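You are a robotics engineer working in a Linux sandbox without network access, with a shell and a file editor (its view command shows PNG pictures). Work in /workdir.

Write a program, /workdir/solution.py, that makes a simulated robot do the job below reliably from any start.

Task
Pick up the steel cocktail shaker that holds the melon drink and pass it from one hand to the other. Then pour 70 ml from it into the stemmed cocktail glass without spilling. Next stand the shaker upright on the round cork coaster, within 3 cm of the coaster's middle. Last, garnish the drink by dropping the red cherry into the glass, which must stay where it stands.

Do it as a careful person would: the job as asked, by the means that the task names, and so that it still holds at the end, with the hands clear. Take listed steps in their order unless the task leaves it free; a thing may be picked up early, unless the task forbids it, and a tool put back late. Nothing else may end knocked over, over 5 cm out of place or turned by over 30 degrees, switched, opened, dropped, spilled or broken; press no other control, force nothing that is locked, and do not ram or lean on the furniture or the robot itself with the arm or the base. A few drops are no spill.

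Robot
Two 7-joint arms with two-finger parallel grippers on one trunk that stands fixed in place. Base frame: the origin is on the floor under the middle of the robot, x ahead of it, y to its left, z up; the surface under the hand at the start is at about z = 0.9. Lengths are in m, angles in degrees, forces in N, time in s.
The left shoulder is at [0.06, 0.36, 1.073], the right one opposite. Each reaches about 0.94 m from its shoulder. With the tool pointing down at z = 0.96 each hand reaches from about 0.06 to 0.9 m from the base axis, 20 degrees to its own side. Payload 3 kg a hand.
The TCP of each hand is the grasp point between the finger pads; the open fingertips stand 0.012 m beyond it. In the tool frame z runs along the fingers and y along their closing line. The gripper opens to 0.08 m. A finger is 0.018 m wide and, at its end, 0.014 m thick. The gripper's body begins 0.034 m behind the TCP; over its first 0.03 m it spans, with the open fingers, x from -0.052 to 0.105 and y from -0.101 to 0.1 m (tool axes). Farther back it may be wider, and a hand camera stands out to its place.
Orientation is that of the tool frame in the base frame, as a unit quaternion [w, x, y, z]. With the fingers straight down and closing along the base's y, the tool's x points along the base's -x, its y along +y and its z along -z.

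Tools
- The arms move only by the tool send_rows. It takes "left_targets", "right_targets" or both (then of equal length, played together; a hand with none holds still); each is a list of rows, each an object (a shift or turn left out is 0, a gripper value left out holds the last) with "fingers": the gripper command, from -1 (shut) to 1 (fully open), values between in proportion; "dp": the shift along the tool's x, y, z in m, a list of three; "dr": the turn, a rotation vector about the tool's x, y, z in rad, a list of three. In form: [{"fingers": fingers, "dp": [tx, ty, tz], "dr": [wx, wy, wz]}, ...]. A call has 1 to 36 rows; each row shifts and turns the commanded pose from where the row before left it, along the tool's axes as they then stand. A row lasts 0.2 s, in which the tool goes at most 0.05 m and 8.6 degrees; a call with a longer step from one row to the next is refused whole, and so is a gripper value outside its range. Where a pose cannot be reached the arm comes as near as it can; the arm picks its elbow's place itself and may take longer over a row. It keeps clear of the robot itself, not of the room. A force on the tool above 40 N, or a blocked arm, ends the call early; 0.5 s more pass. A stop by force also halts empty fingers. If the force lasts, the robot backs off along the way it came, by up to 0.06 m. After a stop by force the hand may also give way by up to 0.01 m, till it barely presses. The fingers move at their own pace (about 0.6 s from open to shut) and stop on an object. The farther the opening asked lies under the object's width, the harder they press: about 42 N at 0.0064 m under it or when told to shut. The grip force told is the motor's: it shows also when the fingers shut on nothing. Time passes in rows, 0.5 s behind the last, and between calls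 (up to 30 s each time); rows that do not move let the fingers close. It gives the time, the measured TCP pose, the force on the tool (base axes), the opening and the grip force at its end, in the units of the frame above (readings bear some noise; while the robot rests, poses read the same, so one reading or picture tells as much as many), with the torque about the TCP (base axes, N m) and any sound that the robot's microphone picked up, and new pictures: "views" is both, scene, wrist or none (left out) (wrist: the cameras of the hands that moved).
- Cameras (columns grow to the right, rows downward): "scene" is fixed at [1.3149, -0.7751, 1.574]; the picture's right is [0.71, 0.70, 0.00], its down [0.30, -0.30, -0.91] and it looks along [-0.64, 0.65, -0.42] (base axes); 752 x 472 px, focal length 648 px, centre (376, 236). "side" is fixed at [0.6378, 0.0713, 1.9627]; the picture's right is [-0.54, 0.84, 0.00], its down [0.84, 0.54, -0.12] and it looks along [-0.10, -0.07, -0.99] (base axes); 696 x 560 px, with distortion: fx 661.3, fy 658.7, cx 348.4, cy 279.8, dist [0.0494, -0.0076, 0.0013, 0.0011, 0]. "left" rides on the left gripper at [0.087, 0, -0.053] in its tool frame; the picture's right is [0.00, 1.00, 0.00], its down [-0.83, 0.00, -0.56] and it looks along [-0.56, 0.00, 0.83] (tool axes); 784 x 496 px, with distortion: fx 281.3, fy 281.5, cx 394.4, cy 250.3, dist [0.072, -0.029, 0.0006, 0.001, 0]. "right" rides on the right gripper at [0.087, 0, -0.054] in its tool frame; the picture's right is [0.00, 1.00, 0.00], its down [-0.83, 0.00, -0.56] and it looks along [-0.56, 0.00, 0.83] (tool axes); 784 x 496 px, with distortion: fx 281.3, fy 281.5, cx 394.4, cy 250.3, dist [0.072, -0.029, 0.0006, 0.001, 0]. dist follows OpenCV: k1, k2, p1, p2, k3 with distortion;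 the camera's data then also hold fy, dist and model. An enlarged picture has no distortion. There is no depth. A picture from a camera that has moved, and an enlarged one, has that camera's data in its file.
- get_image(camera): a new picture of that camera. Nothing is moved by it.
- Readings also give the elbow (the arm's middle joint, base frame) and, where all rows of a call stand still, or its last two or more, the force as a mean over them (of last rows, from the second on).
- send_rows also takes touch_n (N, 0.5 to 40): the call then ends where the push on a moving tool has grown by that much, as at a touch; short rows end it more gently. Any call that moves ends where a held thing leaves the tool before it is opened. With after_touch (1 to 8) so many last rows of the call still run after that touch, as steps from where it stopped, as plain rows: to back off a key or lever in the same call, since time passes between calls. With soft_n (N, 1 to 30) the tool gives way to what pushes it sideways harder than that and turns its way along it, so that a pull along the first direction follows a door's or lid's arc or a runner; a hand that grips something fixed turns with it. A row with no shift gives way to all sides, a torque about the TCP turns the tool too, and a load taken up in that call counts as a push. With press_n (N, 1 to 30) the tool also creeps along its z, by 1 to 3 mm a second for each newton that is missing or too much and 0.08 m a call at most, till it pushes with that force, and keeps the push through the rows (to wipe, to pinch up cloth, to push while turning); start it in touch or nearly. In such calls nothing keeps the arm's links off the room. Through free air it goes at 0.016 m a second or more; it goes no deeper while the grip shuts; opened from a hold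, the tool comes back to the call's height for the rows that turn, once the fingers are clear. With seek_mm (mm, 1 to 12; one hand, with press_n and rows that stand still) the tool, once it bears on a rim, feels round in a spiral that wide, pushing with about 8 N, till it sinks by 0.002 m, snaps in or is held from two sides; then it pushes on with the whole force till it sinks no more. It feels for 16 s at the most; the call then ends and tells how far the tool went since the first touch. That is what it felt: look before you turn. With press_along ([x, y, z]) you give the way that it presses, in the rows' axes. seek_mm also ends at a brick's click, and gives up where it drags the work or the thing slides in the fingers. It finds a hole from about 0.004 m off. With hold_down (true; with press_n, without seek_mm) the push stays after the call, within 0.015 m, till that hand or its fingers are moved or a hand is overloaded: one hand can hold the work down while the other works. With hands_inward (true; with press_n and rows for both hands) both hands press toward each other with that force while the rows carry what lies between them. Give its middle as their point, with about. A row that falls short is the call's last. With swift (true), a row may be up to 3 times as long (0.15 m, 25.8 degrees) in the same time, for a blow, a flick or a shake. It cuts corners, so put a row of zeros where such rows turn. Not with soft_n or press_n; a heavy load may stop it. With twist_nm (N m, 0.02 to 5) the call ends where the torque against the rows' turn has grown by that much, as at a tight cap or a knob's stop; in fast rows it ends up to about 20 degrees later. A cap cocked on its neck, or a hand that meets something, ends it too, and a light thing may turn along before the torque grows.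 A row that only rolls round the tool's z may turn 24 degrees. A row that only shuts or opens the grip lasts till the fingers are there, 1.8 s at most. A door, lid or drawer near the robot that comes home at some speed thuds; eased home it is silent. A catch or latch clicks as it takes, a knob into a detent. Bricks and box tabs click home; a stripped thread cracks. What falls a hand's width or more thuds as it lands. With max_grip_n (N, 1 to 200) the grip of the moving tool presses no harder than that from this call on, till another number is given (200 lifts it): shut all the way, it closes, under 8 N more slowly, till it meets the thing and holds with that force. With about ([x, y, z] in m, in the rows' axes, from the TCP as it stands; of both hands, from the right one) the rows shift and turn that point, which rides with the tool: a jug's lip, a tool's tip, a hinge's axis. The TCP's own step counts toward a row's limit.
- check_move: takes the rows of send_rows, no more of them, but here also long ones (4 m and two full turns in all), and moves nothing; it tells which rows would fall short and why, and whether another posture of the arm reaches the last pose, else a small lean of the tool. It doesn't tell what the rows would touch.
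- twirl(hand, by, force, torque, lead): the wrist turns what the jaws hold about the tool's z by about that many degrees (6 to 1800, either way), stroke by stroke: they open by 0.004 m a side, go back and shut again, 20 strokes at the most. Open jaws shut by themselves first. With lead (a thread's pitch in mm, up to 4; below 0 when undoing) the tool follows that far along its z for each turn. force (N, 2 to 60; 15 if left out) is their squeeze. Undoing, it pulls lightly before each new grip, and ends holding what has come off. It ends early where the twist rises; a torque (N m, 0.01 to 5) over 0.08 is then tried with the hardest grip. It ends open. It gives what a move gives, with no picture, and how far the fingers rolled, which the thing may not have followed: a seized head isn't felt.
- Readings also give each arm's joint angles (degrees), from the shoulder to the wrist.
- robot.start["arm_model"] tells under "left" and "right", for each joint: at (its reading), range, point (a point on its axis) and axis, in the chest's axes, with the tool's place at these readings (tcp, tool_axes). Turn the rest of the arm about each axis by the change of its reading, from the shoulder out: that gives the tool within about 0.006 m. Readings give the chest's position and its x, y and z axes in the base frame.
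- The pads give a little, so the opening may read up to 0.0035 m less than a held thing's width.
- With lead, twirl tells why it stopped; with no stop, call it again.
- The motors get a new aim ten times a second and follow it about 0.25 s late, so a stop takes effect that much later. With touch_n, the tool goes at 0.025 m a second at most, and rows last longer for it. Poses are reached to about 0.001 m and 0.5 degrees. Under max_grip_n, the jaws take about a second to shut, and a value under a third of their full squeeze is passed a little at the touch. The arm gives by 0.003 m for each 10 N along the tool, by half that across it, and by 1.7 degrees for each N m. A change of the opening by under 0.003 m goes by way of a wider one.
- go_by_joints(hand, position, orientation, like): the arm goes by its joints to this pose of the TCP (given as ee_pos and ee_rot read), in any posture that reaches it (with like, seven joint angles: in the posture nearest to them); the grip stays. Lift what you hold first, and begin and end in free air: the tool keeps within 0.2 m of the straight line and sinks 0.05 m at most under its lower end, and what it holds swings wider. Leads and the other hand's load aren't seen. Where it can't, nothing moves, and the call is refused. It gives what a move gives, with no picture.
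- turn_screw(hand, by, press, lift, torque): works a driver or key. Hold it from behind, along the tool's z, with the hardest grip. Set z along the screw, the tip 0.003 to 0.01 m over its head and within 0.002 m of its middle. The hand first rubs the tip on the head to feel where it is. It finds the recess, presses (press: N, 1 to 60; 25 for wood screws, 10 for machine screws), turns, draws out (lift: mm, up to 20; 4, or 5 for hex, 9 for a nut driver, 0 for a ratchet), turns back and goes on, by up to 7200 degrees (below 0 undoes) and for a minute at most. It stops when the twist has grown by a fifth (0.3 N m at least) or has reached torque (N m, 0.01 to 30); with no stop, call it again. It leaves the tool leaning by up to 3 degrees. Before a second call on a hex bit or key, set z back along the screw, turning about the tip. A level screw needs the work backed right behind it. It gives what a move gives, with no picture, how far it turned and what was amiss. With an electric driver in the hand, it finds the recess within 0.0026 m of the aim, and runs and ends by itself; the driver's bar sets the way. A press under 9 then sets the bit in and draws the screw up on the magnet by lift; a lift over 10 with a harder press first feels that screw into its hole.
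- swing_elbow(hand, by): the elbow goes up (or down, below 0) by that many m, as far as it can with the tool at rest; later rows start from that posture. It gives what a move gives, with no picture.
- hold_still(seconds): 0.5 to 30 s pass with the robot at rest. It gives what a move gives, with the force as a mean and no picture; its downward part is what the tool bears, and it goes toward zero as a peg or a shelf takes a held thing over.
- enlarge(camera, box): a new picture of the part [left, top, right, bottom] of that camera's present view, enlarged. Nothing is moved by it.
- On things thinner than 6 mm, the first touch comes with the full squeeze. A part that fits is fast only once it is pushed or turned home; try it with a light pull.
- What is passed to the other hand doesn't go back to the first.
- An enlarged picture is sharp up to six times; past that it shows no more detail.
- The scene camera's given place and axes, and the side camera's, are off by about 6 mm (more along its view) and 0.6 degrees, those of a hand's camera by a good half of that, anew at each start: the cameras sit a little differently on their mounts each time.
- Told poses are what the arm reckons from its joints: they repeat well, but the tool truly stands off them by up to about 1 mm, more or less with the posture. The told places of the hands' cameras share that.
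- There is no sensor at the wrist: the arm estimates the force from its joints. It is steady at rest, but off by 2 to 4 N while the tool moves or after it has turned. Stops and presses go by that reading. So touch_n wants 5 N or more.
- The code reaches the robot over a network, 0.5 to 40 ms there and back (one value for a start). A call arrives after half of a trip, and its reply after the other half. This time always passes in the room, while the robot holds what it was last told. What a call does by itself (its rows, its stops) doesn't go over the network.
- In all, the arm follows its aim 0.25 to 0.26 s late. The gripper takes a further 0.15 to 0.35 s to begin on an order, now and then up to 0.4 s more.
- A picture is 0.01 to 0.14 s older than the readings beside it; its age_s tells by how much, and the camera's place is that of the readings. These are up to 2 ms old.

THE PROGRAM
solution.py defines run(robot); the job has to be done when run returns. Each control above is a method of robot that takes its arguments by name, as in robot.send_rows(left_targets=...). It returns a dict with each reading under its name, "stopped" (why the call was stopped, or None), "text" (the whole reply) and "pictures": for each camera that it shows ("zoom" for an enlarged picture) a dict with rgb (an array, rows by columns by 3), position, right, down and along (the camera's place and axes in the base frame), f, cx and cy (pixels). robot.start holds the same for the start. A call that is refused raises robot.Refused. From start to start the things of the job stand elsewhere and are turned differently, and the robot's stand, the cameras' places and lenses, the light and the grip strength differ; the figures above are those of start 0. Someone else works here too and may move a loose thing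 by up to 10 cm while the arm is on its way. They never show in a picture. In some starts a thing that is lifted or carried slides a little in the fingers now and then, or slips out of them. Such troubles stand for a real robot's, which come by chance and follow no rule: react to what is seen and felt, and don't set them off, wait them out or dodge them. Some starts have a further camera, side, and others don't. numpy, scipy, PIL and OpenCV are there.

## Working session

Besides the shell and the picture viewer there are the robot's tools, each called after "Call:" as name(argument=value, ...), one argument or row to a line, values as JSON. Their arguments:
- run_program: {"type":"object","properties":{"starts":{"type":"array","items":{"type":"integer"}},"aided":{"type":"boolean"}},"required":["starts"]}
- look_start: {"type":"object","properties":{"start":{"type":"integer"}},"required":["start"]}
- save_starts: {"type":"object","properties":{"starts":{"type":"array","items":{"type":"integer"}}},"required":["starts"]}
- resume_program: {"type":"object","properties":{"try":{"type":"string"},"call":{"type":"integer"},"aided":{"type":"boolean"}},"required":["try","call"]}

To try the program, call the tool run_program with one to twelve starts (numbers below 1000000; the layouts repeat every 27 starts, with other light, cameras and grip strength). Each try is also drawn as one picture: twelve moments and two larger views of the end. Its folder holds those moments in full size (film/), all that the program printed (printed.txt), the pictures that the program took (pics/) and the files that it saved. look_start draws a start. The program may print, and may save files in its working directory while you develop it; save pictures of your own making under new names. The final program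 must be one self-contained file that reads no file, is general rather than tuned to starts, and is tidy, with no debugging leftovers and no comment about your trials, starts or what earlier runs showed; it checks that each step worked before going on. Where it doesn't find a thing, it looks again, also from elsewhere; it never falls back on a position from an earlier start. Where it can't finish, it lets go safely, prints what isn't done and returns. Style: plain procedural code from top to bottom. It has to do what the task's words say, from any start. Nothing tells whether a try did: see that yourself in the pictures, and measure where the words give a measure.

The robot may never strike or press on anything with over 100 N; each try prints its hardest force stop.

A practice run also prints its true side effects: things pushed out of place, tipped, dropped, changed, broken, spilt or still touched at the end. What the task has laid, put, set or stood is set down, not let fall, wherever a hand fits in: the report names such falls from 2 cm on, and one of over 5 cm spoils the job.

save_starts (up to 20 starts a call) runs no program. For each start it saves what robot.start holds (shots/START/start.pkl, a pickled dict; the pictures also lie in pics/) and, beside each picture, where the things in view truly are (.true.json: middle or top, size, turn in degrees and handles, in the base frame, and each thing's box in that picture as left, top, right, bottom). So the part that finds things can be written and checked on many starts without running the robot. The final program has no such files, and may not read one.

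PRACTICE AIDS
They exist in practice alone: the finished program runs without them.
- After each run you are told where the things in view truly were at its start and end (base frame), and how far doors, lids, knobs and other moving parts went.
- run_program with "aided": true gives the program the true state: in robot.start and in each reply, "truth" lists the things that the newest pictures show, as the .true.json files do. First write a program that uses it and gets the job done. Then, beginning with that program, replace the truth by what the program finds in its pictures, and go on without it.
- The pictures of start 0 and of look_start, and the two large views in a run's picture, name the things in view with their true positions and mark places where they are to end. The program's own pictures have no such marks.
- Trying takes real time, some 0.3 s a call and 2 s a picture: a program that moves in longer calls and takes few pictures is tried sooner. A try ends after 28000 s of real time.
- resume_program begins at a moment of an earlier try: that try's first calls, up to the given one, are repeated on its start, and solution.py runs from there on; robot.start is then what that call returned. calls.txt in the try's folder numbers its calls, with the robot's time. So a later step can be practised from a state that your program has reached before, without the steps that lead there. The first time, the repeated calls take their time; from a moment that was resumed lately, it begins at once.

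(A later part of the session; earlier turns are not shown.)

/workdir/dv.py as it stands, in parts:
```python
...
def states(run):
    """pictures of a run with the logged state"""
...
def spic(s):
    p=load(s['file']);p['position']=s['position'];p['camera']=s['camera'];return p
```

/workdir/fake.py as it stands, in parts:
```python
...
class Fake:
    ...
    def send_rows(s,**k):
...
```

Call:
run_program(
  starts=[1,4,7],
  aided=true,
)

```text
start 1: the program ran to its end; ended at 591 s after 404 calls; force stops 0; side effects: cocktail glass tipped; spilled 67 ml or g; cocktail glass was pushed out of place; shaker right is still touched; something was spilt; picture: runs/013_start1/film.png
truly, at the start (base frame, m): right cocktail shaker middle [0.749, 0.199, 0.979], turned -90.0 degrees; cocktail glass middle [0.763, -0.106, 0.97], turned 139.0 degrees; coaster middle [0.582, -0.23, 0.903], turned -128.0 degrees; cocktail cherry middle [0.648, -0.047, 0.91], turned -3.0 degrees; right cocktail shaker strainer middle [0.764, 0.162, 1.105], turned to 102.0 degrees (shut 0.0, open 104.0); right cocktail shaker lid middle [0.77, 0.243, 1.099], turned to 102.1 degrees (shut 0.0, open 104.0)
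truly, at the end (base frame, m): right cocktail shaker middle [0.818, -0.217, 1.303], turned 165.0 degrees; cocktail glass middle [0.831, -0.223, 0.944], turned -120.0 degrees; coaster middle [0.582, -0.23, 0.903], turned -128.0 degrees; cocktail cherry middle [0.648, -0.047, 0.91], turned -3.0 degrees; right cocktail shaker lid middle [0.85, -0.238, 1.426], turned to 87.4 degrees (shut 0.0, open 104.0); right cocktail shaker strainer middle [0.778, -0.221, 1.429], turned to 104.0 degrees (shut 0.0, open 104.0); fourth lane button middle [0.926, -0.104, 0.9], slid to -0.0 (shut 0.0, open 0.003); fifth lane button middle [0.959, -0.396, 0.9], slid to -0.0 (shut 0.0, open 0.003); third lane button middle [0.92, 0.189, 0.9], slid to -0.0 (shut 0.0, open 0.003); lime wedge middle [0.71, -0.433, 0.909], turned -90.0 degrees
truly, parts that move: right cocktail shaker strainer turns from 0 (shut) to 104 (open) degrees: 102 at the start, 102 to 104 on the way, 104 at the end; right cocktail shaker lid turns from 0 (shut) to 104 (open) degrees: 102.1 at the start, 87.3 to 103.9 on the way, 87.4 at the end; third lane button slides from 0 (shut) to 3 (open) mm: -0 at the start, -0 to -0 on the way, -0 at the end; fourth lane button slides from 0 (shut) to 3 (open) mm: -0 at the start, -0 to 0.5 on the way, -0 at the end; second lane button slides from 0 (shut) to 3 (open) mm: -0 at the start, -0 to -0 on the way, -0 at the end; fifth lane button slides from 0 (shut) to 3 (open) mm: -0 at the start, -0 to -0 on the way, -0 at the end
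 [ 0.787 -0.21   1.122] [ 20  17 -10 102  60  25  27] F [0.8, -1.4, -2.8] w 0.0418 32.6  
  METER 557.0s tilt 79.2 ml 64.4 sup 0.77 {'centre': [0.802, -0.192, 1.103], 'yaw': -158.0, 'tilt': 80, 'foot_top_z': [1.032, 1.174]}
  HOLD #388 ['right'] sup 0.68 tcp [ 0.0484 -0.0003  0.0772] pitch 4.9 mid [ 0.8046 -0.1918  1.1018] tilt 79.6 yaw -227.3 {'centre': [0.802, -0.192, 1.103], 'yaw': -158.0, 'tilt': 80, 'foot_top_z': [1.032, 1.174]}
   #389 561s send r14 [ 0.786 -0.211  1.122] [ 21  17 -10 102  60  25  27] F [2.2, -0.2, -2.1] w 0.0418 31.8  
  METER 561.2s tilt 79.5 ml 64.3 sup 0.76 {'centre': [0.802, -0.193, 1.103], 'yaw': -158.0, 'tilt': 80, 'foot_top_z': [1.033, 1.174]}
  HOLD #391 ['right'] sup 0.67 tcp [ 0.0483 -0.0001  0.0769] pitch 4.8 mid [ 0.8039 -0.192   1.1019] tilt 79.9 yaw -227.3 {'centre': [0.802, -0.193, 1.103], 'yaw': -158.0, 'tilt': 80, 'foot_top_z': [1.033, 1.174]}
   #392 566s send r14 [ 0.787 -0.21   1.122] [ 21  17 -10 102  60  25  27] F [1.3, 1.3, -3.5] w 0.0418 31.9  
  METER 565.5s tilt 79.6 ml 64.7 sup 0.76 {'centre': [0.802, -0.192, 1.103], 'yaw': -158.0, 'tilt': 80, 'foot_top_z': [1.033, 1.174]}
  HOLD #394 ['right'] sup 0.68 tcp [ 0.0482 -0.0003  0.077 ] pitch 4.8 mid [ 0.804  -0.1919  1.1021] tilt 79.9 yaw -227.4 {'centre': [0.802, -0.192, 1.103], 'yaw': -158.0, 'tilt': 80, 'foot_top_z': [1.033, 1.174]}
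   #395 570s send r14 [ 0.787 -0.21   1.122] [ 21  17 -10 102  59  24  27] F [0.9, 0.3, -2.8] w 0.0418 31.8  
  METER 569.6s tilt 79.8 ml 71.5 sup 0.75 {'centre': [0.802, -0.192, 1.103], 'yaw': -157.0, 'tilt': 81, 'foot_top_z': [1.033, 1.174]}
   #397 574s send r20 [ 0.772 -0.188  1.152] [ 1 25 -2 94 93 75 61] F [0.3, -0.4, -1.9] w 0.0418 32.0  
   #398 576s send r4 [ 0.81  -0.247  1.15 ] [-3 33 -3 82 90 81 66] F [-1.2, -0.6, -2.8] w 0.0418 32.0  
  METER 575.6s tilt 0.1 ml 66.4 sup 0.95 {'centre': [0.818, -0.218, 1.153], 'yaw': 165.0, 'tilt': 1, 'foot_top_z': [1.073, 1.234]}
Poured 66 ml.
   #400 577s send r5 [ 0.811 -0.246  1.3  ] [-2 29 -6 70 89 82 82] F [-0.5, -1.4, -3.8] w 0.0418 32.2  
   #401 580s send l1 [ 0.609 -0.08   1.076] [  32   16   15  118 -135   55  -35] F [-0.5, 1.0, -3.1] w 0.0 25.8  
   #402 582s send l6 [ 0.652 -0.086  1.03 ] [  31   26   13  110 -139   56  -32] F [-1.0, 0.6, -3.4] w 0.0 25.6  
   #403 583s send l2 [ 0.837 -0.123  1.014] [  28   61   11   54 -138   35  -47] F [-0.5, 1.1, -2.3] w 0.0 25.3  
   #404 592s hold r0 [ 0.81  -0.246  1.3  ] [-2 29 -6 70 89 82 82] F [0.3, 0.4, -3.0] w 0.0418 32.2

start 4: the program ran to its end; ended at 589 s after 423 calls; force stops 0; side effects: none; picture: runs/013_start4/film.png
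truly, at the start (base frame, m): right cocktail shaker middle [0.712, 0.21, 0.979], turned -90.0 degrees; cocktail glass middle [0.841, 0.056, 0.97], turned 24.0 degrees; coaster middle [0.684, -0.051, 0.903], turned 98.0 degrees; cocktail cherry middle [0.728, 0.086, 0.91], turned 60.0 degrees; right cocktail shaker lid middle [0.733, 0.254, 1.099], turned to 102.1 degrees (shut 0.0, open 104.0); right cocktail shaker strainer middle [0.727, 0.173, 1.105], turned to 102.0 degrees (shut 0.0, open 104.0)
truly, at the end (base frame, m): right cocktail shaker middle [0.675, -0.06, 0.985], turned 140.0 degrees; cocktail glass middle [0.841, 0.056, 0.97], turned 24.0 degrees; coaster middle [0.685, -0.05, 0.903], turned 98.0 degrees; cocktail cherry middle [0.728, 0.086, 0.91], turned 60.0 degrees; right cocktail shaker lid middle [0.693, -0.094, 1.107], turned to 86.9 degrees (shut 0.0, open 104.0); right cocktail shaker strainer middle [0.635, -0.048, 1.111], turned to 103.5 degrees (shut 0.0, open 104.0); lime wedge middle [0.76, -0.26, 0.909], turned -90.0 degrees
truly, parts that move: right cocktail shaker lid turns from 0 (shut) to 104 (open) degrees: 102.1 at the start, 86.8 to 103.4 on the way, 86.9 at the end; right cocktail shaker strainer turns from 0 (shut) to 104 (open) degrees: 102 at the start, 101 to 103.5 on the way, 103.5 at the end; third lane button slides from 0 (shut) to 3 (open) mm: -0 at the start, -0 to -0 on the way, -0 at the end; fourth lane button slides from 0 (shut) to 3 (open) mm: -0 at the start, -0 to -0 on the way, -0 at the end; fifth lane button slides from 0 (shut) to 3 (open) mm: -0 at the start, -0 to -0 on the way, -0 at the end
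1.1, -6.6] w 0.0419 26.9  
  METER 565.6s tilt 0.2 ml 66.2 sup 0.94 {'centre': [0.9, -0.053, 1.154], 'yaw': 165.0, 'tilt': 1, 'foot_top_z': [1.074, 1.234]}
Poured 66 ml.
   #409 567s send r5 [ 0.891 -0.081  1.231] [10 64 -8 23 91 68 95] F [-0.9, 0.7, -5.6] w 0.0419 26.7  
  SETBACK the right hand did not get there (it fell short)
   #410 569s send l7 [0.564 0.226 1.291] [  21  -27   -9  129 -146    6  -37] F [-0.3, -3.2, -1.5] w 0.08 0.1  
   #411 570s send r5 [ 0.889 -0.081  1.24 ] [10 63 -8 24 91 68 95] F [-0.2, 1.4, -5.9] w 0.0419 26.8  
  SETBACK the right hand did not get there (it fell short)
   #412 572s send l6 [0.467 0.363 1.384] [  10  -43  -19  127 -141  -19  -53] F [0.1, -3.4, -2.9] w 0.08 0.0  
   #413 573s send r5 [ 0.888 -0.08   1.245] [11 60 -8 28 91 68 94] F [0.3, 0.3, -6.4] w 0.0419 27.0  
  SETBACK the right hand did not get there (it fell short)
Not done: standing the shaker on the coaster, the garnish; the right hand did not get there (it fell short).
  HOLD #414 ['right'] sup 0.51 tcp [0.0461 0.     0.0761] pitch 4.5 mid [ 0.8963 -0.0513  1.2476] tilt 0.1 yaw -195.6 {'centre': [0.896, -0.053, 1.246], 'yaw': 164.0, 'tilt': 1, 'foot_top_z': [1.166, 1.327]}
  PLAN right set the shaker down: 1.00 az 74 pitch 4
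   #415 577s send r16 [ 0.656 -0.082  1.034] [ 22  12  -4 127 138  52  26] F [0.1, 1.5, -4.9] w 0.0419 26.6  
  HOLD #416 ['right'] sup 0.57 tcp [0.0463 0.0001 0.0762] pitch 4.4 mid [ 0.675  -0.0586  1.0362] tilt 0.2 yaw -219.6 {'centre': [0.673, -0.06, 1.035], 'yaw': 140.0, 'tilt': 1, 'foot_top_z': [0.955, 1.115]}
   #417 579s send r3 [ 0.657 -0.082  1.007] [ 22  16  -3 127 140  55  24] F [-1.3, 0.4, -5.5] w 0.0419 27.0  
   #418 580s send r2 [ 0.657 -0.081  0.99 ] [ 22  18  -3 126 140  56  23] F [-0.9, 1.5, -4.8] w 0.0419 26.6  
   #419 583s send r17 [ 0.658 -0.081  0.983] [ 21  19  -3 126 141  58  22] F [0.3, -0.3, -4.7] w 0.0419 27.3 STOP stopped in row 12 (right hand): the force on the tool changed by as much as was asked; the commanded pose now lies on the row's line, as far along as the tool got 
   #420 584s send r1 [ 0.658 -0.081  0.983] [ 21  19  -3 126 141  58  22] F [0.2, -1.4, -1.2] w 0.0699 0.0  
   #421 586s send r6 [ 0.609 -0.139  0.989] [ 18  10  -5 139 136  62  22] F [2.8, 0.7, -1.0] w 0.0699 0.1  
   #422 586s send l1 [0.467 0.363 1.384] [  11  -43  -20  127 -141  -19  -53] F [-0.2, -3.0, -2.0] w 0.08 0.1  
   #423 588s send r8 [ 0.546 -0.334  1.146] [  4 -21 -18 149 100  63  48] F [0.8, 0.7, -2.4] w 0.0699 0.0

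start 7: the program ran to its end; ended at 44 s after 22 calls; force stops 0; side effects: shaker right lid is still touched; picture: runs/013_start7/film.png
truly, at the start (base frame, m): right cocktail shaker middle [0.639, 0.27, 0.979], turned -90.0 degrees; cocktail glass middle [0.698, -0.025, 0.97], turned -171.0 degrees; coaster middle [0.633, -0.163, 0.903], turned 98.0 degrees; cocktail cherry middle [0.598, 0.07, 0.91], turned 136.0 degrees; right cocktail shaker strainer middle [0.654, 0.233, 1.105], turned to 102.0 degrees (shut 0.0, open 104.0); right cocktail shaker lid middle [0.66, 0.314, 1.099], turned to 102.1 degrees (shut 0.0, open 104.0)
truly, at the end (base frame, m): right cocktail shaker middle [0.475, 0.641, 1.432], turned -82.0 degrees; cocktail glass middle [0.698, -0.025, 0.97], turned -171.0 degrees; coaster middle [0.633, -0.163, 0.903], turned 98.0 degrees; cocktail cherry middle [0.598, 0.07, 0.91], turned 136.0 degrees; right cocktail shaker strainer middle [0.493, 0.566, 1.539], turned to 103.3 degrees (shut 0.0, open 104.0); right cocktail shaker lid middle [0.487, 0.645, 1.561], turned to 100.6 degrees (shut 0.0, open 104.0)
truly, parts that move: right cocktail shaker strainer turns from 0 (shut) to 104 (open) degrees: 102 at the start, 102 to 103.3 on the way, 103.3 at the end; right cocktail shaker lid turns from 0 (shut) to 104 (open) degrees: 102.1 at the start, 96.9 to 103.7 on the way, 100.6 at the end; third lane button slides from 0 (shut) to 3 (open) mm: -0 at the start, -0 to -0 on the way, -0 at the end; fourth lane button slides from 0 (shut) to 3 (open) mm: -0 at the start, -0 to -0 on the way, -0 at the end
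haker: 1.00 az -30 pitch 3
  SPOT #3 shaker ['left'] shift 0.0045 [0.6407 0.2717 0.9   ] -0.3 ERR [1.7 1.7]
  SPOT #3 glass ['left'] shift 0.0101 [ 0.6992 -0.0194  1.04  ] 0.0 ERR [1.2 5.6]
   #4 16s send l4 [0.564 0.308 1.012] [  2  -6  -7 155 140  62  18] F [-1.3, 0.3, -0.7] w 0.08 0.1  
  SPOT #5 shaker ['left'] shift 0.002 [0.6416 0.2699 0.9   ] 0.1 ERR [ 2.6 -0.1]
   #6 19s send l8 [0.624 0.271 1.008] [  5   3  -3 144 147  59  17] F [-2.7, 0.3, -0.7] w 0.08 0.2  
   #7 20s send l1 [0.624 0.271 1.008] [  5   3  -3 144 147  59  17] F [-1.4, -1.5, 0.2] w 0.0675 44.8  
   #8 23s send l4 [0.624 0.271 1.033] [  5   0  -3 144 146  55  20] F [-2.9, 1.0, -5.2] w 0.0674 45.1  
  HOLD #9 ['left'] sup 0.71 tcp [-0.0019  0.0005  0.1284] pitch 4.7 mid [0.6427 0.2705 0.9836] tilt 1.3 yaw -88.6 {'centre': [0.639, 0.272, 0.982], 'yaw': -89.0, 'tilt': 2, 'foot_top_z': [0.902, 1.063]}
   #10 26s send l7 [0.625 0.271 1.156] [  7 -13  -2 139 137  39  33] F [-3.1, 1.7, -0.7] w 0.0058 44.2 STOP stopped in row 7 (left hand): the held thing left the tool; the commanded pose is now the measured one 
  SETBACK the left hand did not get there (stopped in row 7 (left hand): the held thing left the tool; the commanded pose is now the measured one)
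   #11 28s send r8 [ 0.517 -0.517  1.438] [-24  19 -26  69  96 148  90] F [0.4, 1.5, -2.6] w 0.08 0.0  
   #12 29s send l2 [0.625 0.27  1.203] [  8 -17  -1 135 132  33  40] F [-2.2, -0.6, -4.8] w 0.0058 45.1  
  SETBACK the shaker has slipped out of the hand
   #13 32s send l8 [0.538 0.441 1.361] [  0 -37 -16 135  84  41  81] F [-3.1, -1.7, -6.9] w 0.0058 44.7  
   #14 32s send r2 [ 0.526 -0.566  1.44 ] [-33  31 -23  53 108 151 100] F [0.3, 0.6, -2.8] w 0.08 0.1  
   #15 34s send l1 [0.539 0.44  1.36 ] [  0 -37 -15 135  84  41  81] F [-3.5, -1.4, -6.8] w 0.0798 0.1  
  SPOT #19 shaker ['scene', 'right', 'left', 'side'] shift 0.0 [ 0.48   -0.3972  0.9   ] 1.9 ERR [ -74.  -867.2]
   #20 39s send r11 [ 0.5  -0.3   1.28] [ -5  -8 -15 119  72 115  64] F [-0.5, 0.1, -3.2] w 0.08 0.0  
  PLAN right its waiting place: 1.00 az 100 pitch 4
  SETBACK the left hand has no clear way to the shaker
Not done: picking up and passing the shaker, pouring, standing the shaker on the coaster, the garnish; the left hand has no clear way to the shaker.
   #21 42s send l8 [0.452 0.61  1.518] [ -5 -31 -34 107  64  70 102] F [-0.9, -0.2, -6.4] w 0.0798 0.0  
   #22 44s send r8 [ 0.516 -0.518  1.438] [-24  19 -26  69  96 148  90] F [-0.7, -0.4, -1.8] w 0.08 0.1
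```

```bash
cd /workdir && grep -E "METER|SETBACK" runs/013_start1/printed.txt | awk '{ if ($1=="METER") printf "%s/%s ",$4,$6; else printf "\n%s\n",$0}'; echo; echo; grep -E "METER|SETBACK" runs/013_start4/printed.txt | awk '{ if ($1=="METER") printf "%s/%s ",$4,$6; else printf "\n%s\n",$0}'; echo; grep HOLD runs/013_start1/printed.txt | head -8 | cut -c1-200;  grep HOLD runs/013_start4/printed.txt | head -8 | cut -c1-200; ls runs/013_start7/film runs/013_start7/pics
```

```text
0.3/0.0 55.2/0.0 57.4/0.0 59.9/0.0 62.3/0.0 64.9/0.0 67.4/0.0 70.0/0.0 72.4/0.0 75.3/4.6 77.4/27.2 78.5/43.0 78.8/52.9 79.3/57.6 79.6/63.0 79.4/63.9 79.9/66.1 80.0/62.0 80.6/69.5 0.1/64.6 
  SETBACK only 65 ml are in the glass
0.0/64.7 55.0/64.5 55.0/64.5 55.7/64.5 55.5/64.5 55.8/64.5 56.1/64.5 56.4/64.5 56.5/64.5 57.1/64.5 57.4/64.5 57.6/64.5 57.8/64.5 58.2/64.5 58.2/64.6 58.6/64.5 58.9/64.5 59.1/64.5 59.1/64.5 59.5/64.5 59.6/64.5 60.2/64.5 60.4/64.5 60.6/64.5 60.7/64.6 61.2/64.5 61.5/64.5 61.4/64.5 61.8/64.5 62.1/64.5 62.1/64.6 62.6/64.5 62.7/64.5 63.0/64.5 63.1/64.5 63.4/64.5 64.0/64.5 63.9/64.5 64.1/64.6 64.8/64.5 65.0/64.5 65.0/64.5 65.4/64.6 65.7/64.5 66.0/64.5 66.3/64.5 66.2/64.5 66.6/64.6 66.7/64.6 67.1/64.5 67.4/64.5 67.6/64.5 67.8/64.5 68.1/64.5 68.3/64.5 68.5/64.5 68.9/64.5 68.9/64.6 69.1/64.5 69.6/64.5 69.9/64.5 70.3/64.4 70.3/64.5 70.7/64.4 71.1/64.5 71.2/64.5 71.4/64.5 72.0/64.4 72.1/64.4 72.2/64.5 72.6/64.5 72.8/64.5 72.9/64.5 73.2/64.4 73.3/64.5 73.6/64.4 73.8/64.5 74.2/64.4 74.4/64.4 75.0/64.4 74.9/64.4 75.3/64.4 75.6/64.4 75.8/64.3 76.0/64.3 76.3/64.3 76.6/64.3 77.2/64.3 77.2/64.3 77.5/64.4 77.6/64.3 77.7/64.3 78.1/64.3 78.7/64.3 78.5/64.3 79.0/64.4 79.2/64.4 79.5/64.3 79.6/64.7 79.8/71.5 0.1/66.4 

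0.1/0.0 55.0/0.0 57.4/0.0 60.1/0.0 62.3/0.0 65.0/0.0 67.5/0.0 70.1/0.0 72.4/0.0 75.1/4.3 77.5/28.8 78.4/45.5 78.7/52.4 79.4/58.5 79.5/62.8 79.5/65.4 79.6/67.3 79.8/69.3 0.2/64.1 
  SETBACK only 64 ml are in the glass
0.1/64.2 55.2/64.4 55.3/64.4 55.7/64.4 56.1/64.4 55.9/64.4 56.2/64.5 56.5/64.5 57.0/64.5 57.2/64.4 57.3/64.4 57.5/64.5 57.9/64.5 58.0/64.4 58.5/64.4 58.8/64.4 58.8/64.5 59.1/64.4 59.3/64.4 59.8/64.4 59.7/64.4 60.2/64.5 60.2/64.5 60.5/64.6 60.8/64.5 60.9/64.6 61.5/64.6 61.7/64.6 61.6/64.6 62.0/64.6 62.2/64.6 62.7/64.7 62.7/64.6 63.0/64.6 63.3/64.6 63.3/64.6 63.7/64.6 63.9/64.6 64.2/64.6 64.7/64.6 64.7/64.6 64.9/64.6 65.0/64.6 65.4/64.7 65.9/64.7 65.8/64.7 66.1/64.7 66.5/64.7 66.8/64.7 66.7/64.8 67.0/64.8 67.4/64.8 67.8/64.7 67.8/64.7 68.2/64.7 68.3/64.7 68.7/64.8 68.7/64.7 68.9/64.7 69.2/64.7 69.7/64.8 69.5/64.8 69.8/64.8 70.4/64.6 70.5/64.6 70.9/64.6 71.0/64.8 71.2/64.5 71.3/64.7 71.9/64.7 72.0/64.7 72.2/64.8 72.5/64.8 72.7/64.8 72.9/64.8 72.9/64.8 73.1/64.7 73.7/64.4 73.9/64.7 74.1/64.5 74.3/64.5 74.3/64.5 74.8/64.4 75.1/64.6 75.3/64.6 75.5/64.7 75.9/64.7 76.0/64.6 76.2/64.6 76.5/64.7 76.7/64.6 76.9/64.6 77.3/64.6 77.4/64.6 77.6/64.6 77.9/64.5 78.3/64.6 78.2/64.6 78.6/64.6 78.9/64.6 79.3/64.6 79.6/64.7 79.7/65.3 79.8/71.5 0.2/66.2 
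  SETBACK the right hand did not get there (it fell short)

  SETBACK the right hand did not get there (it fell short)

  SETBACK the right hand did not get there (it fell short)

  HOLD #9 ['left'] sup 0.70 tcp [-0.0031 -0.0002  0.1086] pitch -12.0 mid [0.7418 0.1938 0.9988] tilt 14.9 yaw -86.7 {'centre': [0.742, 0.197, 0.998], 'yaw': -83.0, 'tilt': 15, 'foot_top_z': [0.907, 1
  HOLD #11 ['left'] sup 0.73 tcp [-0.0038  0.      0.1088] pitch -12.6 mid [0.7229 0.1865 1.1531] tilt 0.8 yaw -85.7 {'centre': [0.724, 0.189, 1.153], 'yaw': -84.0, 'tilt': 1, 'foot_top_z': [1.074, 1.
  HOLD #14 ['left'] sup 0.72 tcp [-0.0038  0.0001  0.1088] pitch -12.6 mid [ 0.5139 -0.008   1.1527] tilt 0.4 yaw -120.2 {'centre': [0.516, -0.006, 1.153], 'yaw': -119.0, 'tilt': 1, 'foot_top_z': [1.0
  HOLD #17 ['left', 'right'] sup 0.63 tcp [-0.004  -0.0005  0.109 ] pitch -12.2 mid [ 0.5146 -0.0065  1.153 ] tilt 0.7 yaw -116.8 {'centre': [0.516, -0.005, 1.153], 'yaw': -119.0, 'tilt': 1, 'foot_top
  HOLD #23 ['right'] sup 0.55 tcp [0.0452 0.0001 0.0765] pitch -0.4 mid [ 0.5162 -0.0063  1.1477] tilt 5.8 yaw -117.4 {'centre': [0.515, -0.006, 1.151], 'yaw': -117.0, 'tilt': 1, 'foot_top_z': [1.072,
  HOLD #29 ['right'] sup 0.54 tcp [ 0.0471 -0.0003  0.0758] pitch 5.5 mid [ 0.8224 -0.2139  1.1575] tilt 5.7 yaw -194.8 {'centre': [0.822, -0.215, 1.157], 'yaw': 165.0, 'tilt': 5, 'foot_top_z': [1.074
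  HOLD #32 ['right'] sup 0.67 tcp [ 0.0479 -0.0001  0.0754] pitch 4.2 mid [ 0.806  -0.1945  1.0856] tilt 55.8 yaw -210.6 {'centre': [0.805, -0.196, 1.087], 'yaw': -180.0, 'tilt': 56, 'foot_top_z': [0.
  HOLD #35 ['right'] sup 0.68 tcp [ 0.0478 -0.      0.0756] pitch 4.2 mid [ 0.8059 -0.1952  1.0857] tilt 56.0 yaw -210.8 {'centre': [0.804, -0.197, 1.087], 'yaw': -180.0, 'tilt': 56, 'foot_top_z': [0.
  HOLD #9 ['left'] sup 0.77 tcp [-0.0005 -0.0003  0.1074] pitch -1.8 mid [0.709  0.2086 1.0034] tilt 4.8 yaw -92.2 {'centre': [0.709, 0.209, 1.003], 'yaw': -93.0, 'tilt': 5, 'foot_top_z': [0.919, 1.08
  HOLD #11 ['left'] sup 0.78 tcp [-0.0009 -0.      0.1073] pitch -3.2 mid [0.7016 0.2069 1.1538] tilt 1.7 yaw -92.8 {'centre': [0.702, 0.207, 1.153], 'yaw': -93.0, 'tilt': 1, 'foot_top_z': [1.072, 1.2
  HOLD #14 ['left'] sup 0.79 tcp [-0.0007 -0.0003  0.1077] pitch -3.5 mid [ 0.5131 -0.0072  1.1517] tilt 0.3 yaw -120.3 {'centre': [0.514, -0.007, 1.151], 'yaw': -121.0, 'tilt': 0, 'foot_top_z': [1.07
  HOLD #17 ['left', 'right'] sup 0.71 tcp [-0.0003 -0.0003  0.1074] pitch -3.7 mid [ 0.5123 -0.0069  1.1522] tilt 0.5 yaw -120.1 {'centre': [0.513, -0.007, 1.152], 'yaw': -121.0, 'tilt': 0, 'foot_top_
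  HOLD #23 ['right'] sup 0.54 tcp [0.0452 0.0004 0.0749] pitch -4.2 mid [ 0.513  -0.0069  1.1466] tilt 8.7 yaw -120.3 {'centre': [0.514, -0.007, 1.15], 'yaw': -120.0, 'tilt': 0, 'foot_top_z': [1.07, 1
  HOLD #29 ['right'] sup 0.53 tcp [ 0.0476 -0.0005  0.0762] pitch 5.0 mid [ 0.9024 -0.0492  1.1586] tilt 9.2 yaw -194.8 {'centre': [0.902, -0.052, 1.157], 'yaw': 165.0, 'tilt': 8, 'foot_top_z': [1.071
  HOLD #32 ['right'] sup 0.65 tcp [0.0481 0.0001 0.0772] pitch 5.4 mid [ 0.8868 -0.0315  1.0864] tilt 54.3 yaw -208.9 {'centre': [0.885, -0.034, 1.088], 'yaw': -180.0, 'tilt': 55, 'foot_top_z': [0.995
  HOLD #35 ['right'] sup 0.64 tcp [0.0477 0.0002 0.0774] pitch 5.4 mid [ 0.8878 -0.0316  1.0854] tilt 54.7 yaw -209.1 {'centre': [0.886, -0.034, 1.087], 'yaw': -180.0, 'tilt': 56, 'foot_top_z': [0.994
runs/013_start7/film:
00_0s.png
01_7s.png
02_7s.png
03_13s.png
04_19s.png
05_26s.png
06_26s.png
07_32s.png
08_34s.png
09_39s.png
10_39s.png
11_44s.png

runs/013_start7/pics:
000_left.json
000_left.png
000_right.json
000_right.png
000_scene.json
000_scene.png
000_side.json
000_side.png
005_left.json
005_left.png
007_left.json
007_left.png
012_left.json
012_left.png
021_scene.json
021_scene.png
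022_right.json
022_right.png
023_left.json
023_left.png
024_side.json
024_side.png
```

View /workdir/runs/013_start7/film.png

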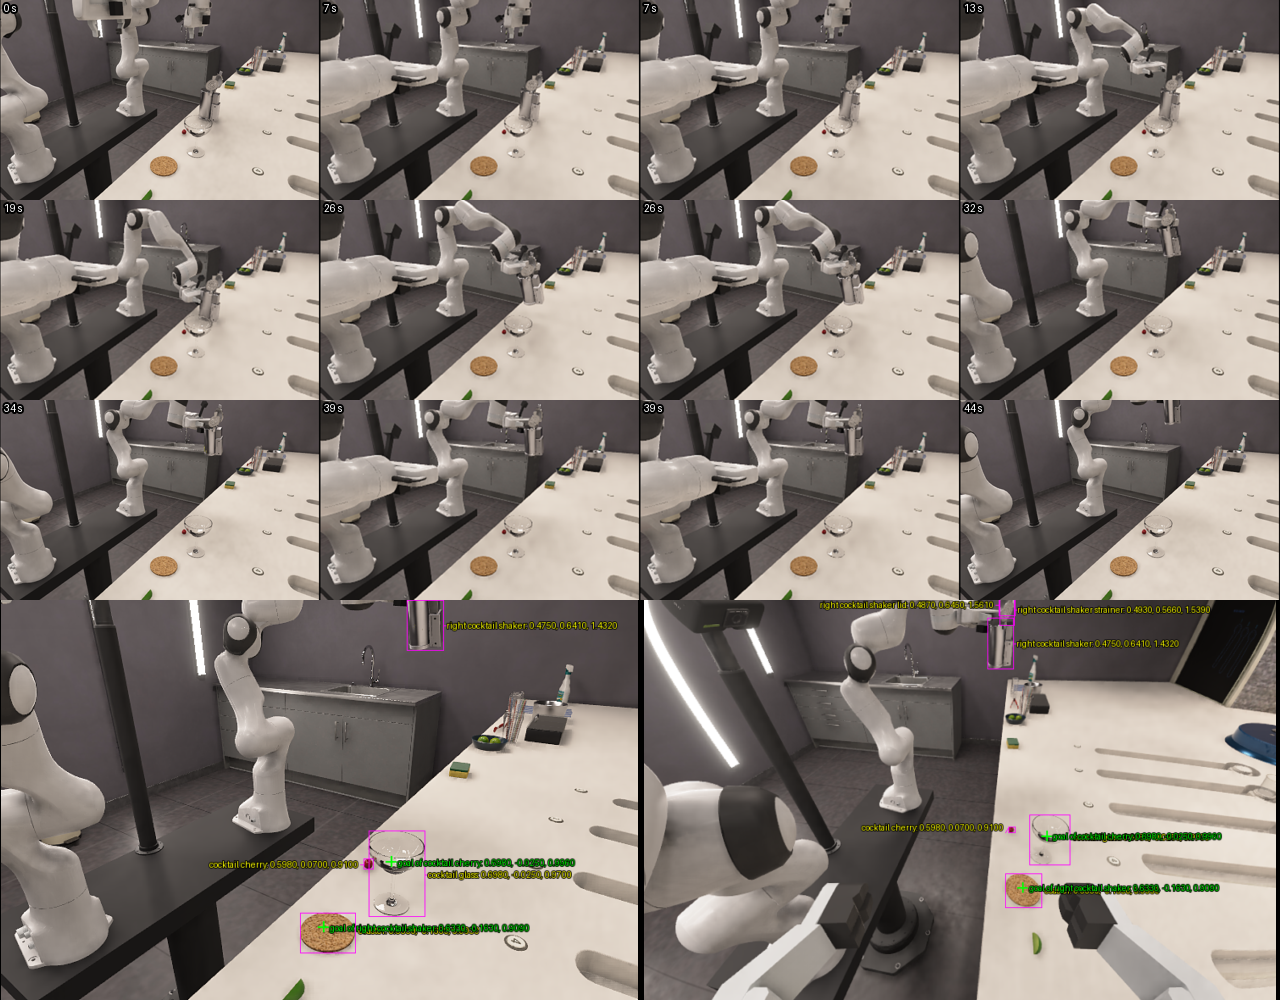

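```bash
cd /workdir && for r in 008_start2 009_start2 010_start2; do echo == $r; grep -E "HOLD.*left|send l(1|4) " runs/$r/printed.txt | head -26 | sed -E 's/\[ *-?[0-9]+( +-?[0-9]+){6} *\]//; s/mid \[[^]]*\]//; s/.centre.: \[[^]]*\], //' | cut -c1-170; done; echo; grep -E "^ +#(7|8|10) " runs/01[13]_*/printed.txt | sed -E 's/\[ *-?[0-9]+( +-?[0-9]+){6} *\]//' | cut -c1-150; grep -m2 -H HOLD runs/011*/printed.txt | cut -c1-110
```

```text
== 008_start2
   #4 16s send l4 [0.569 0.438 1.012]  F [-2.4, 0.2, -3.2] w 0.0799 0.0  
   #7 20s send l1 [0.635 0.413 1.008]  F [-0.6, 0.1, -4.0] w 0.0673 25.4  
   #8 21s send l4 [0.634 0.414 1.034]  F [-1.4, 0.0, -9.6] w 0.0673 25.5  
  HOLD #9 ['left'] sup 0.14 tcp [-0.0019  0.0007  0.1081] pitch 3.0  tilt 0.0 yaw -88.7 {'yaw': -90.0, 'tilt': 0, 'foot_top_z': [0.926, 1.084]}
   #12 26s send l1 [0.634 0.413 1.008]  F [-0.2, 0.0, 0.0] w 0.0799 0.1  
   #16 32s send l4 [0.569 0.438 1.012]  F [-1.3, 0.8, 0.5] w 0.0799 0.1  
   #19 37s send l1 [0.634 0.413 1.008]  F [0.7, -1.3, 2.8] w 0.0673 25.4  
   #20 38s send l4 [0.634 0.414 1.032]  F [-1.2, -0.4, -6.5] w 0.0673 25.2  
  HOLD #21 ['left'] sup 0.68 tcp [-0.0028  0.0013  0.1258] pitch 7.8  tilt 4.3 yaw -87.2 {'yaw': -90.0, 'tilt': 1, 'foot_top_z': [0.907, 1.066]}
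   #23 42s send l1 [0.636 0.412 1.026]  F [-0.9, 0.0, 0.8] w 0.0799 0.1  
   #27 48s send l4 [0.566 0.434 1.012]  F [0.3, 1.1, 0.3] w 0.0799 0.0  
   #30 52s send l1 [0.632 0.412 1.008]  F [1.0, 1.6, 0.6] w 0.0673 24.5  
   #31 54s send l4 [0.631 0.412 1.033]  F [1.3, 1.0, -5.0] w 0.0666 23.5  
  HOLD #32 ['left'] sup 0.73 tcp [-0.0021  0.0008  0.1075] pitch -7.2  tilt 10.3 yaw -88.4 {'yaw': -92.0, 'tilt': 11, 'foot_top_z': [0.912, 1.089]}
   #35 58s send l1 [0.613 0.418 1.011]  F [-1.0, -0.9, 0.0] w 0.0799 0.0  
   #39 66s send l4 [0.554 0.457 1.013]  F [-1.8, -1.3, -1.4] w 0.0799 0.0  
   #42 70s send l1 [0.613 0.418 1.008]  F [-1.9, -0.4, 0.2] w 0.0677 24.5  
   #43 72s send l4 [0.613 0.42  1.034]  F [-2.2, -1.6, -5.6] w 0.0677 24.5  
  HOLD #44 ['left'] sup 0.72 tcp [ 0.0003 -0.0007  0.1289] pitch 0.7  tilt 2.4 yaw -90.4 {'yaw': -90.0, 'tilt': 3, 'foot_top_z': [0.9, 1.063]}
   #46 75s send l1 [0.612 0.42  1.033]  F [-1.1, 1.4, 0.5] w 0.0799 0.1  
   #50 81s send l4 [0.542 0.447 1.012]  F [1.8, 0.6, 0.1] w 0.0799 0.1  
   #53 86s send l1 [0.606 0.421 1.008]  F [1.4, 0.5, -0.9] w 0.0673 24.6  
   #54 88s send l4 [0.605 0.422 1.032]  F [0.8, -0.4, -6.5] w 0.067 24.9  
  HOLD #55 ['left'] sup 0.66 tcp [-0.0017  0.0012  0.1284] pitch 5.9  tilt 2.7 yaw -87.5 {'yaw': -90.0, 'tilt': 1, 'foot_top_z': [0.903, 1.062]}
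   #57 91s send l1 [0.606 0.421 1.03 ]  F [-3.3, 1.4, 0.7] w 0.0799 0.1  
== 009_start2
   #4 16s send l4 [0.568 0.437 1.012]  F [-2.7, -0.5, -4.0] w 0.0799 0.0  
   #7 21s send l1 [0.634 0.414 1.008]  F [-1.3, 0.3, -4.5] w 0.0673 25.4  
   #8 22s send l4 [0.635 0.414 1.033]  F [-1.0, 0.9, -9.9] w 0.0673 24.4  
  HOLD #9 ['left'] sup 0.74 tcp [-0.0017  0.0005  0.1086] pitch 1.3  tilt 1.7 yaw -90.2 {'yaw': -91.0, 'tilt': 2, 'foot_top_z': [0.922, 1.084]}
  HOLD #11 ['left'] sup 0.77 tcp [-0.0016  0.0007  0.1097] pitch -0.0  tilt 3.0 yaw -92.6 {'yaw': -93.0, 'tilt': 3, 'foot_top_z': [1.07, 1.235]}
  HOLD #14 ['left'] sup 0.72 tcp [-0.002   0.0004  0.1105] pitch -3.8  tilt 3.8 yaw -167.8 {'yaw': -169.0, 'tilt': 4, 'foot_top_z': [1.068, 1.234]}
  HOLD #17 ['left', 'right'] sup 0.67 tcp [-0.0016 -0.      0.1106] pitch -4.4  tilt 4.5 yaw -168.0 {'yaw': -169.0, 'tilt': 4, 'foot_top_z': [1.068, 1.235]}
  HOLD #22 ['left'] sup 0.77 tcp [-0.0021  0.0003  0.1108] pitch -4.2  tilt 4.2 yaw -168.6 {'yaw': -169.0, 'tilt': 4, 'foot_top_z': [1.068, 1.235]}
  HOLD #26 ['left', 'right'] sup 0.68 tcp [-0.0017 -0.0001  0.1102] pitch -4.6  tilt 0.7 yaw -165.0 {'yaw': -165.0, 'tilt': 1, 'foot_top_z': [1.074, 1.233]}
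  HOLD #31 ['left'] sup 0.78 tcp [-0.0021  0.0003  0.1107] pitch -4.2  tilt 0.3 yaw -165.1 {'yaw': -165.0, 'tilt': 1, 'foot_top_z': [1.074, 1.233]}
  HOLD #34 ['left', 'right'] sup 0.69 tcp [-0.0015 -0.0002  0.1102] pitch -4.8  tilt 0.8 yaw -165.0 {'yaw': -165.0, 'tilt': 1, 'foot_top_z': [1.074, 1.233]}
  HOLD #39 ['left'] sup 0.77 tcp [-0.0023  0.0005  0.1107] pitch -4.3  tilt 0.2 yaw -165.2 {'yaw': -165.0, 'tilt': 0, 'foot_top_z': [1.074, 1.233]}
  HOLD #42 ['left', 'right'] sup 0.69 tcp [-0.0016 -0.0003  0.1102] pitch -4.7  tilt 0.7 yaw -165.0 {'yaw': -165.0, 'tilt': 0, 'foot_top_z': [1.074, 1.233]}
== 010_start2
   #4 16s send l4 [0.569 0.437 1.011]  F [-2.5, 0.2, -4.2] w 0.0799 0.1  
   #7 20s send l1 [0.634 0.413 1.008]  F [-1.9, 2.6, -4.4] w 0.0673 25.4  
   #8 22s send l4 [0.635 0.413 1.033]  F [-1.6, -0.2, -9.5] w 0.0673 25.1  
  HOLD #9 ['left'] sup 0.76 tcp [-0.0018  0.0007  0.108 ] pitch 3.0  tilt 0.1 yaw -89.9 {'yaw': -90.0, 'tilt': 0, 'foot_top_z': [0.925, 1.084]}
  HOLD #11 ['left'] sup 0.78 tcp [-0.0014  0.0008  0.1077] pitch 2.2  tilt 0.9 yaw -90.1 {'yaw': -90.0, 'tilt': 1, 'foot_top_z': [1.073, 1.233]}
  HOLD #14 ['left'] sup 0.68 tcp [-0.0023  0.0008  0.1097] pitch -7.4  tilt 9.6 yaw -168.1 {'yaw': -169.0, 'tilt': 11, 'foot_top_z': [1.061, 1.238]}
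   #15 31s send l4 [0.5   0.003 1.185]  F [-1.9, 3.7, -7.7] w 0.067 22.9  
  HOLD #18 ['left', 'right'] sup 0.67 tcp [-0.0012 -0.0002  0.1096] pitch -8.4  tilt 1.4 yaw -165.2 {'yaw': -166.0, 'tilt': 1, 'foot_top_z': [1.073, 1.234]}
   #21 39s send l1 [0.501 0.003 1.185]  F [-2.4, 2.3, -3.0] w 0.0799 0.1  
   #82 144s send l1 [0.676 0.232 1.262]  F [-2.5, 0.6, -2.9] w 0.05 0.1  
   #88 154s send l1 [0.763 0.318 0.914]  F [-0.5, 1.1, -3.2] w 0.0192 12.5  
   #93 165s send l1 [0.84  0.114 1.078]  F [-2.0, 1.0, -2.8] w 0.04 0.0  
   #94 166s send l4 [0.84  0.115 1.147]  F [-0.8, 1.1, -3.3] w 0.04 0.1  
   #97 168s send l4 [0.841 0.234 1.149]  F [-0.5, 2.4, -4.6] w 0.04 0.1  

runs/011_start0/printed.txt:   #7 21s send l1 [0.664 0.238 1.008]  F [2.0, 1.7, 0.2] w 0.0675 42.4  
runs/011_start0/printed.txt:   #8 22s send l4 [0.664 0.238 1.033]  F [-0.4, 1.6, -7.7] w 0.0675 41.6  
runs/011_start0/printed.txt:   #10 25s send l6 [0.664 0.239 1.183]  F [1.0, 1.2, -9.7] w 0.0675 41.6  
runs/011_start12/printed.txt:   #7 21s send l1 [0.633 0.23  1.008]  F [-4.5, -0.2, 2.2] w 0.0665 24.6  
runs/011_start12/printed.txt:   #8 23s send l4 [0.633 0.229 1.033]  F [-2.7, -1.2, -4.4] w 0.0661 24.6  
runs/011_start12/printed.txt:   #10 25s send l6 [0.633 0.229 1.182]  F [-4.6, -2.1, -4.9] w 0.0661 24.9  
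runs/011_start5/printed.txt:   #7 21s send l1 [0.535 0.464 1.008]  F [-2.2, 1.0, 0.1] w 0.0674 31.9  
runs/011_start5/printed.txt:   #8 22s send l4 [0.535 0.463 1.033]  F [-2.0, 0.8, -6.4] w 0.0674 32.3  
runs/011_start5/printed.txt:   #10 25s send l6 [0.535 0.463 1.181]  F [-2.2, 2.0, -6.2] w 0.0672 31.2  
runs/013_start1/printed.txt:   #7 20s send l1 [0.73  0.196 1.008]  F [-2.2, -0.1, -1.6] w 0.0673 32.8  
runs/013_start1/printed.txt:   #8 21s send l4 [0.73  0.195 1.032]  F [-1.5, 0.2, -8.7] w 0.0663 29.8  
runs/013_start1/printed.txt:   #10 24s send l7 [0.704 0.185 1.183]  F [0.8, 1.9, -9.1] w 0.0663 30.1  
runs/013_start4/printed.txt:   #7 21s send l1 [0.695 0.21  1.008]  F [-1.2, -2.9, -2.0] w 0.0667 26.7  
runs/013_start4/printed.txt:   #8 22s send l4 [0.695 0.209 1.033]  F [1.2, -3.7, -8.0] w 0.0662 25.8  
runs/013_start4/printed.txt:   #10 24s send l6 [0.686 0.208 1.183]  F [0.1, -4.2, -7.5] w 0.0662 25.8  
runs/013_start7/printed.txt:   #7 20s send l1 [0.624 0.271 1.008]  F [-1.4, -1.5, 0.2] w 0.0675 44.8  
runs/013_start7/printed.txt:   #8 23s send l4 [0.624 0.271 1.033]  F [-2.9, 1.0, -5.2] w 0.0674 45.1  
runs/013_start7/printed.txt:   #10 26s send l7 [0.625 0.271 1.156]  F [-3.1, 1.7, -0.7] w 0.0058 44.2 STOP stopped in row 7 (left hand): the held thin
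runs/011_start0/printed.txt:  HOLD #9 ['left'] sup 0.73 tcp [-0.0011  0.0012  0.1075] pitch 2.7 mid [0.6815 0.
runs/011_start0/printed.txt:  HOLD #11 ['left'] sup 0.69 tcp [-0.0036  0.0033  0.1079] pitch 5.5 mid [0.6847 0
runs/011_start12/printed.txt:  HOLD #9 ['left'] sup 0.61 tcp [-0.0017 -0.      0.1074] pitch 2.3 mid [0.6507 0
runs/011_start12/printed.txt:  HOLD #11 ['left'] sup 0.64 tcp [-0.0012  0.0002  0.1074] pitch 1.8 mid [0.6494 
runs/011_start5/printed.txt:  HOLD #9 ['left'] sup 0.76 tcp [-0.      0.0007  0.1062] pitch 3.3 mid [0.5514 0.
runs/011_start5/printed.txt:  HOLD #11 ['left'] sup 0.77 tcp [-0.0002  0.0011  0.1068] pitch 1.8 mid [0.5508 0
```

```bash
cd /workdir && python3 - <<'E'
exec(open('dv.py').read())
ims=[]
S=[s for s in states('013_start1') if s['zoom']];print(len(S))
for k in (15,16,17,18,19,-3,-2,-1):
    p=spic(S[k]);im=p['rgb'][0:460,110:680,::-1].copy();cv2.putText(im,f'{k}',(3,20),0,0.7,(0,0,255),2);ims.append(cv2.resize(im,None,fx=0.55,fy=0.55,interpolation=cv2.INTER_AREA))
cv2.imwrite('/tmp/a.png',np.vstack([np.hstack(ims[:4]),np.hstack(ims[4:])]))
E
```

```text
121
```

View /tmp/a.png

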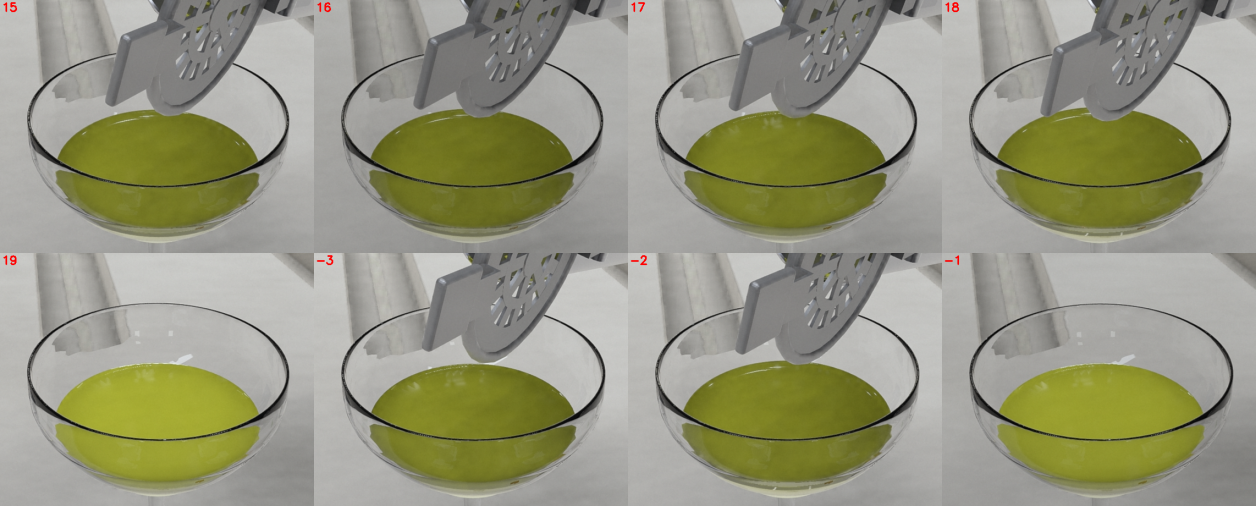

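```bash
cd /workdir && cat runs/013_start7/calls.txt | head -12; cat > solution.py <<'E'
import numpy as np
from scipy.spatial.transform import Rotation
def run(robot):
    now=[robot.start]
    def go(dz,n=1,tag=''):
        R=Rotation.from_quat(np.roll(now[0]['left_ee_rot'],-1)).as_matrix()
        r=robot.send_rows(left_targets=[{'dp':(R.T@[0,0,dz/n]).tolist()}]*n,views='scene');now[0]=r
        t=[t for t in r['truth'] if t['name']=='right cocktail shaker']
        t=t[0] if t else None
        print(tag,r['clock'],'tcp',r['left_ee_pos'][2],'F',r['left_contact_force'][2],'w',r['left_grip_width'],r['left_grip_force'],t and (t['centre'],t.get('tilt'),t.get('foot_top_z'),'h %.4f'%(r['left_ee_pos'][2]-t['centre'][2]+0.079)),r['stopped'],r.get('sound'))
        return r
    for k in range(6): go(0.005)
    for k in range(3): go(0,10,'rest')
    for k in range(12):
        if go(0.01)['left_grip_width']<0.05: break
    for k in range(3): go(0,10,'rest')
E
```

```text
1 7.2 s send_rows
2 13.4 s send_rows
3 13.4 s get_image
4 15.9 s send_rows
5 15.9 s get_image
6 18.8 s send_rows
7 20.4 s send_rows
8 23.2 s send_rows
9 23.2 s get_image
10 25.6 s send_rows
11 27.8 s send_rows
12 29.4 s send_rows
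```

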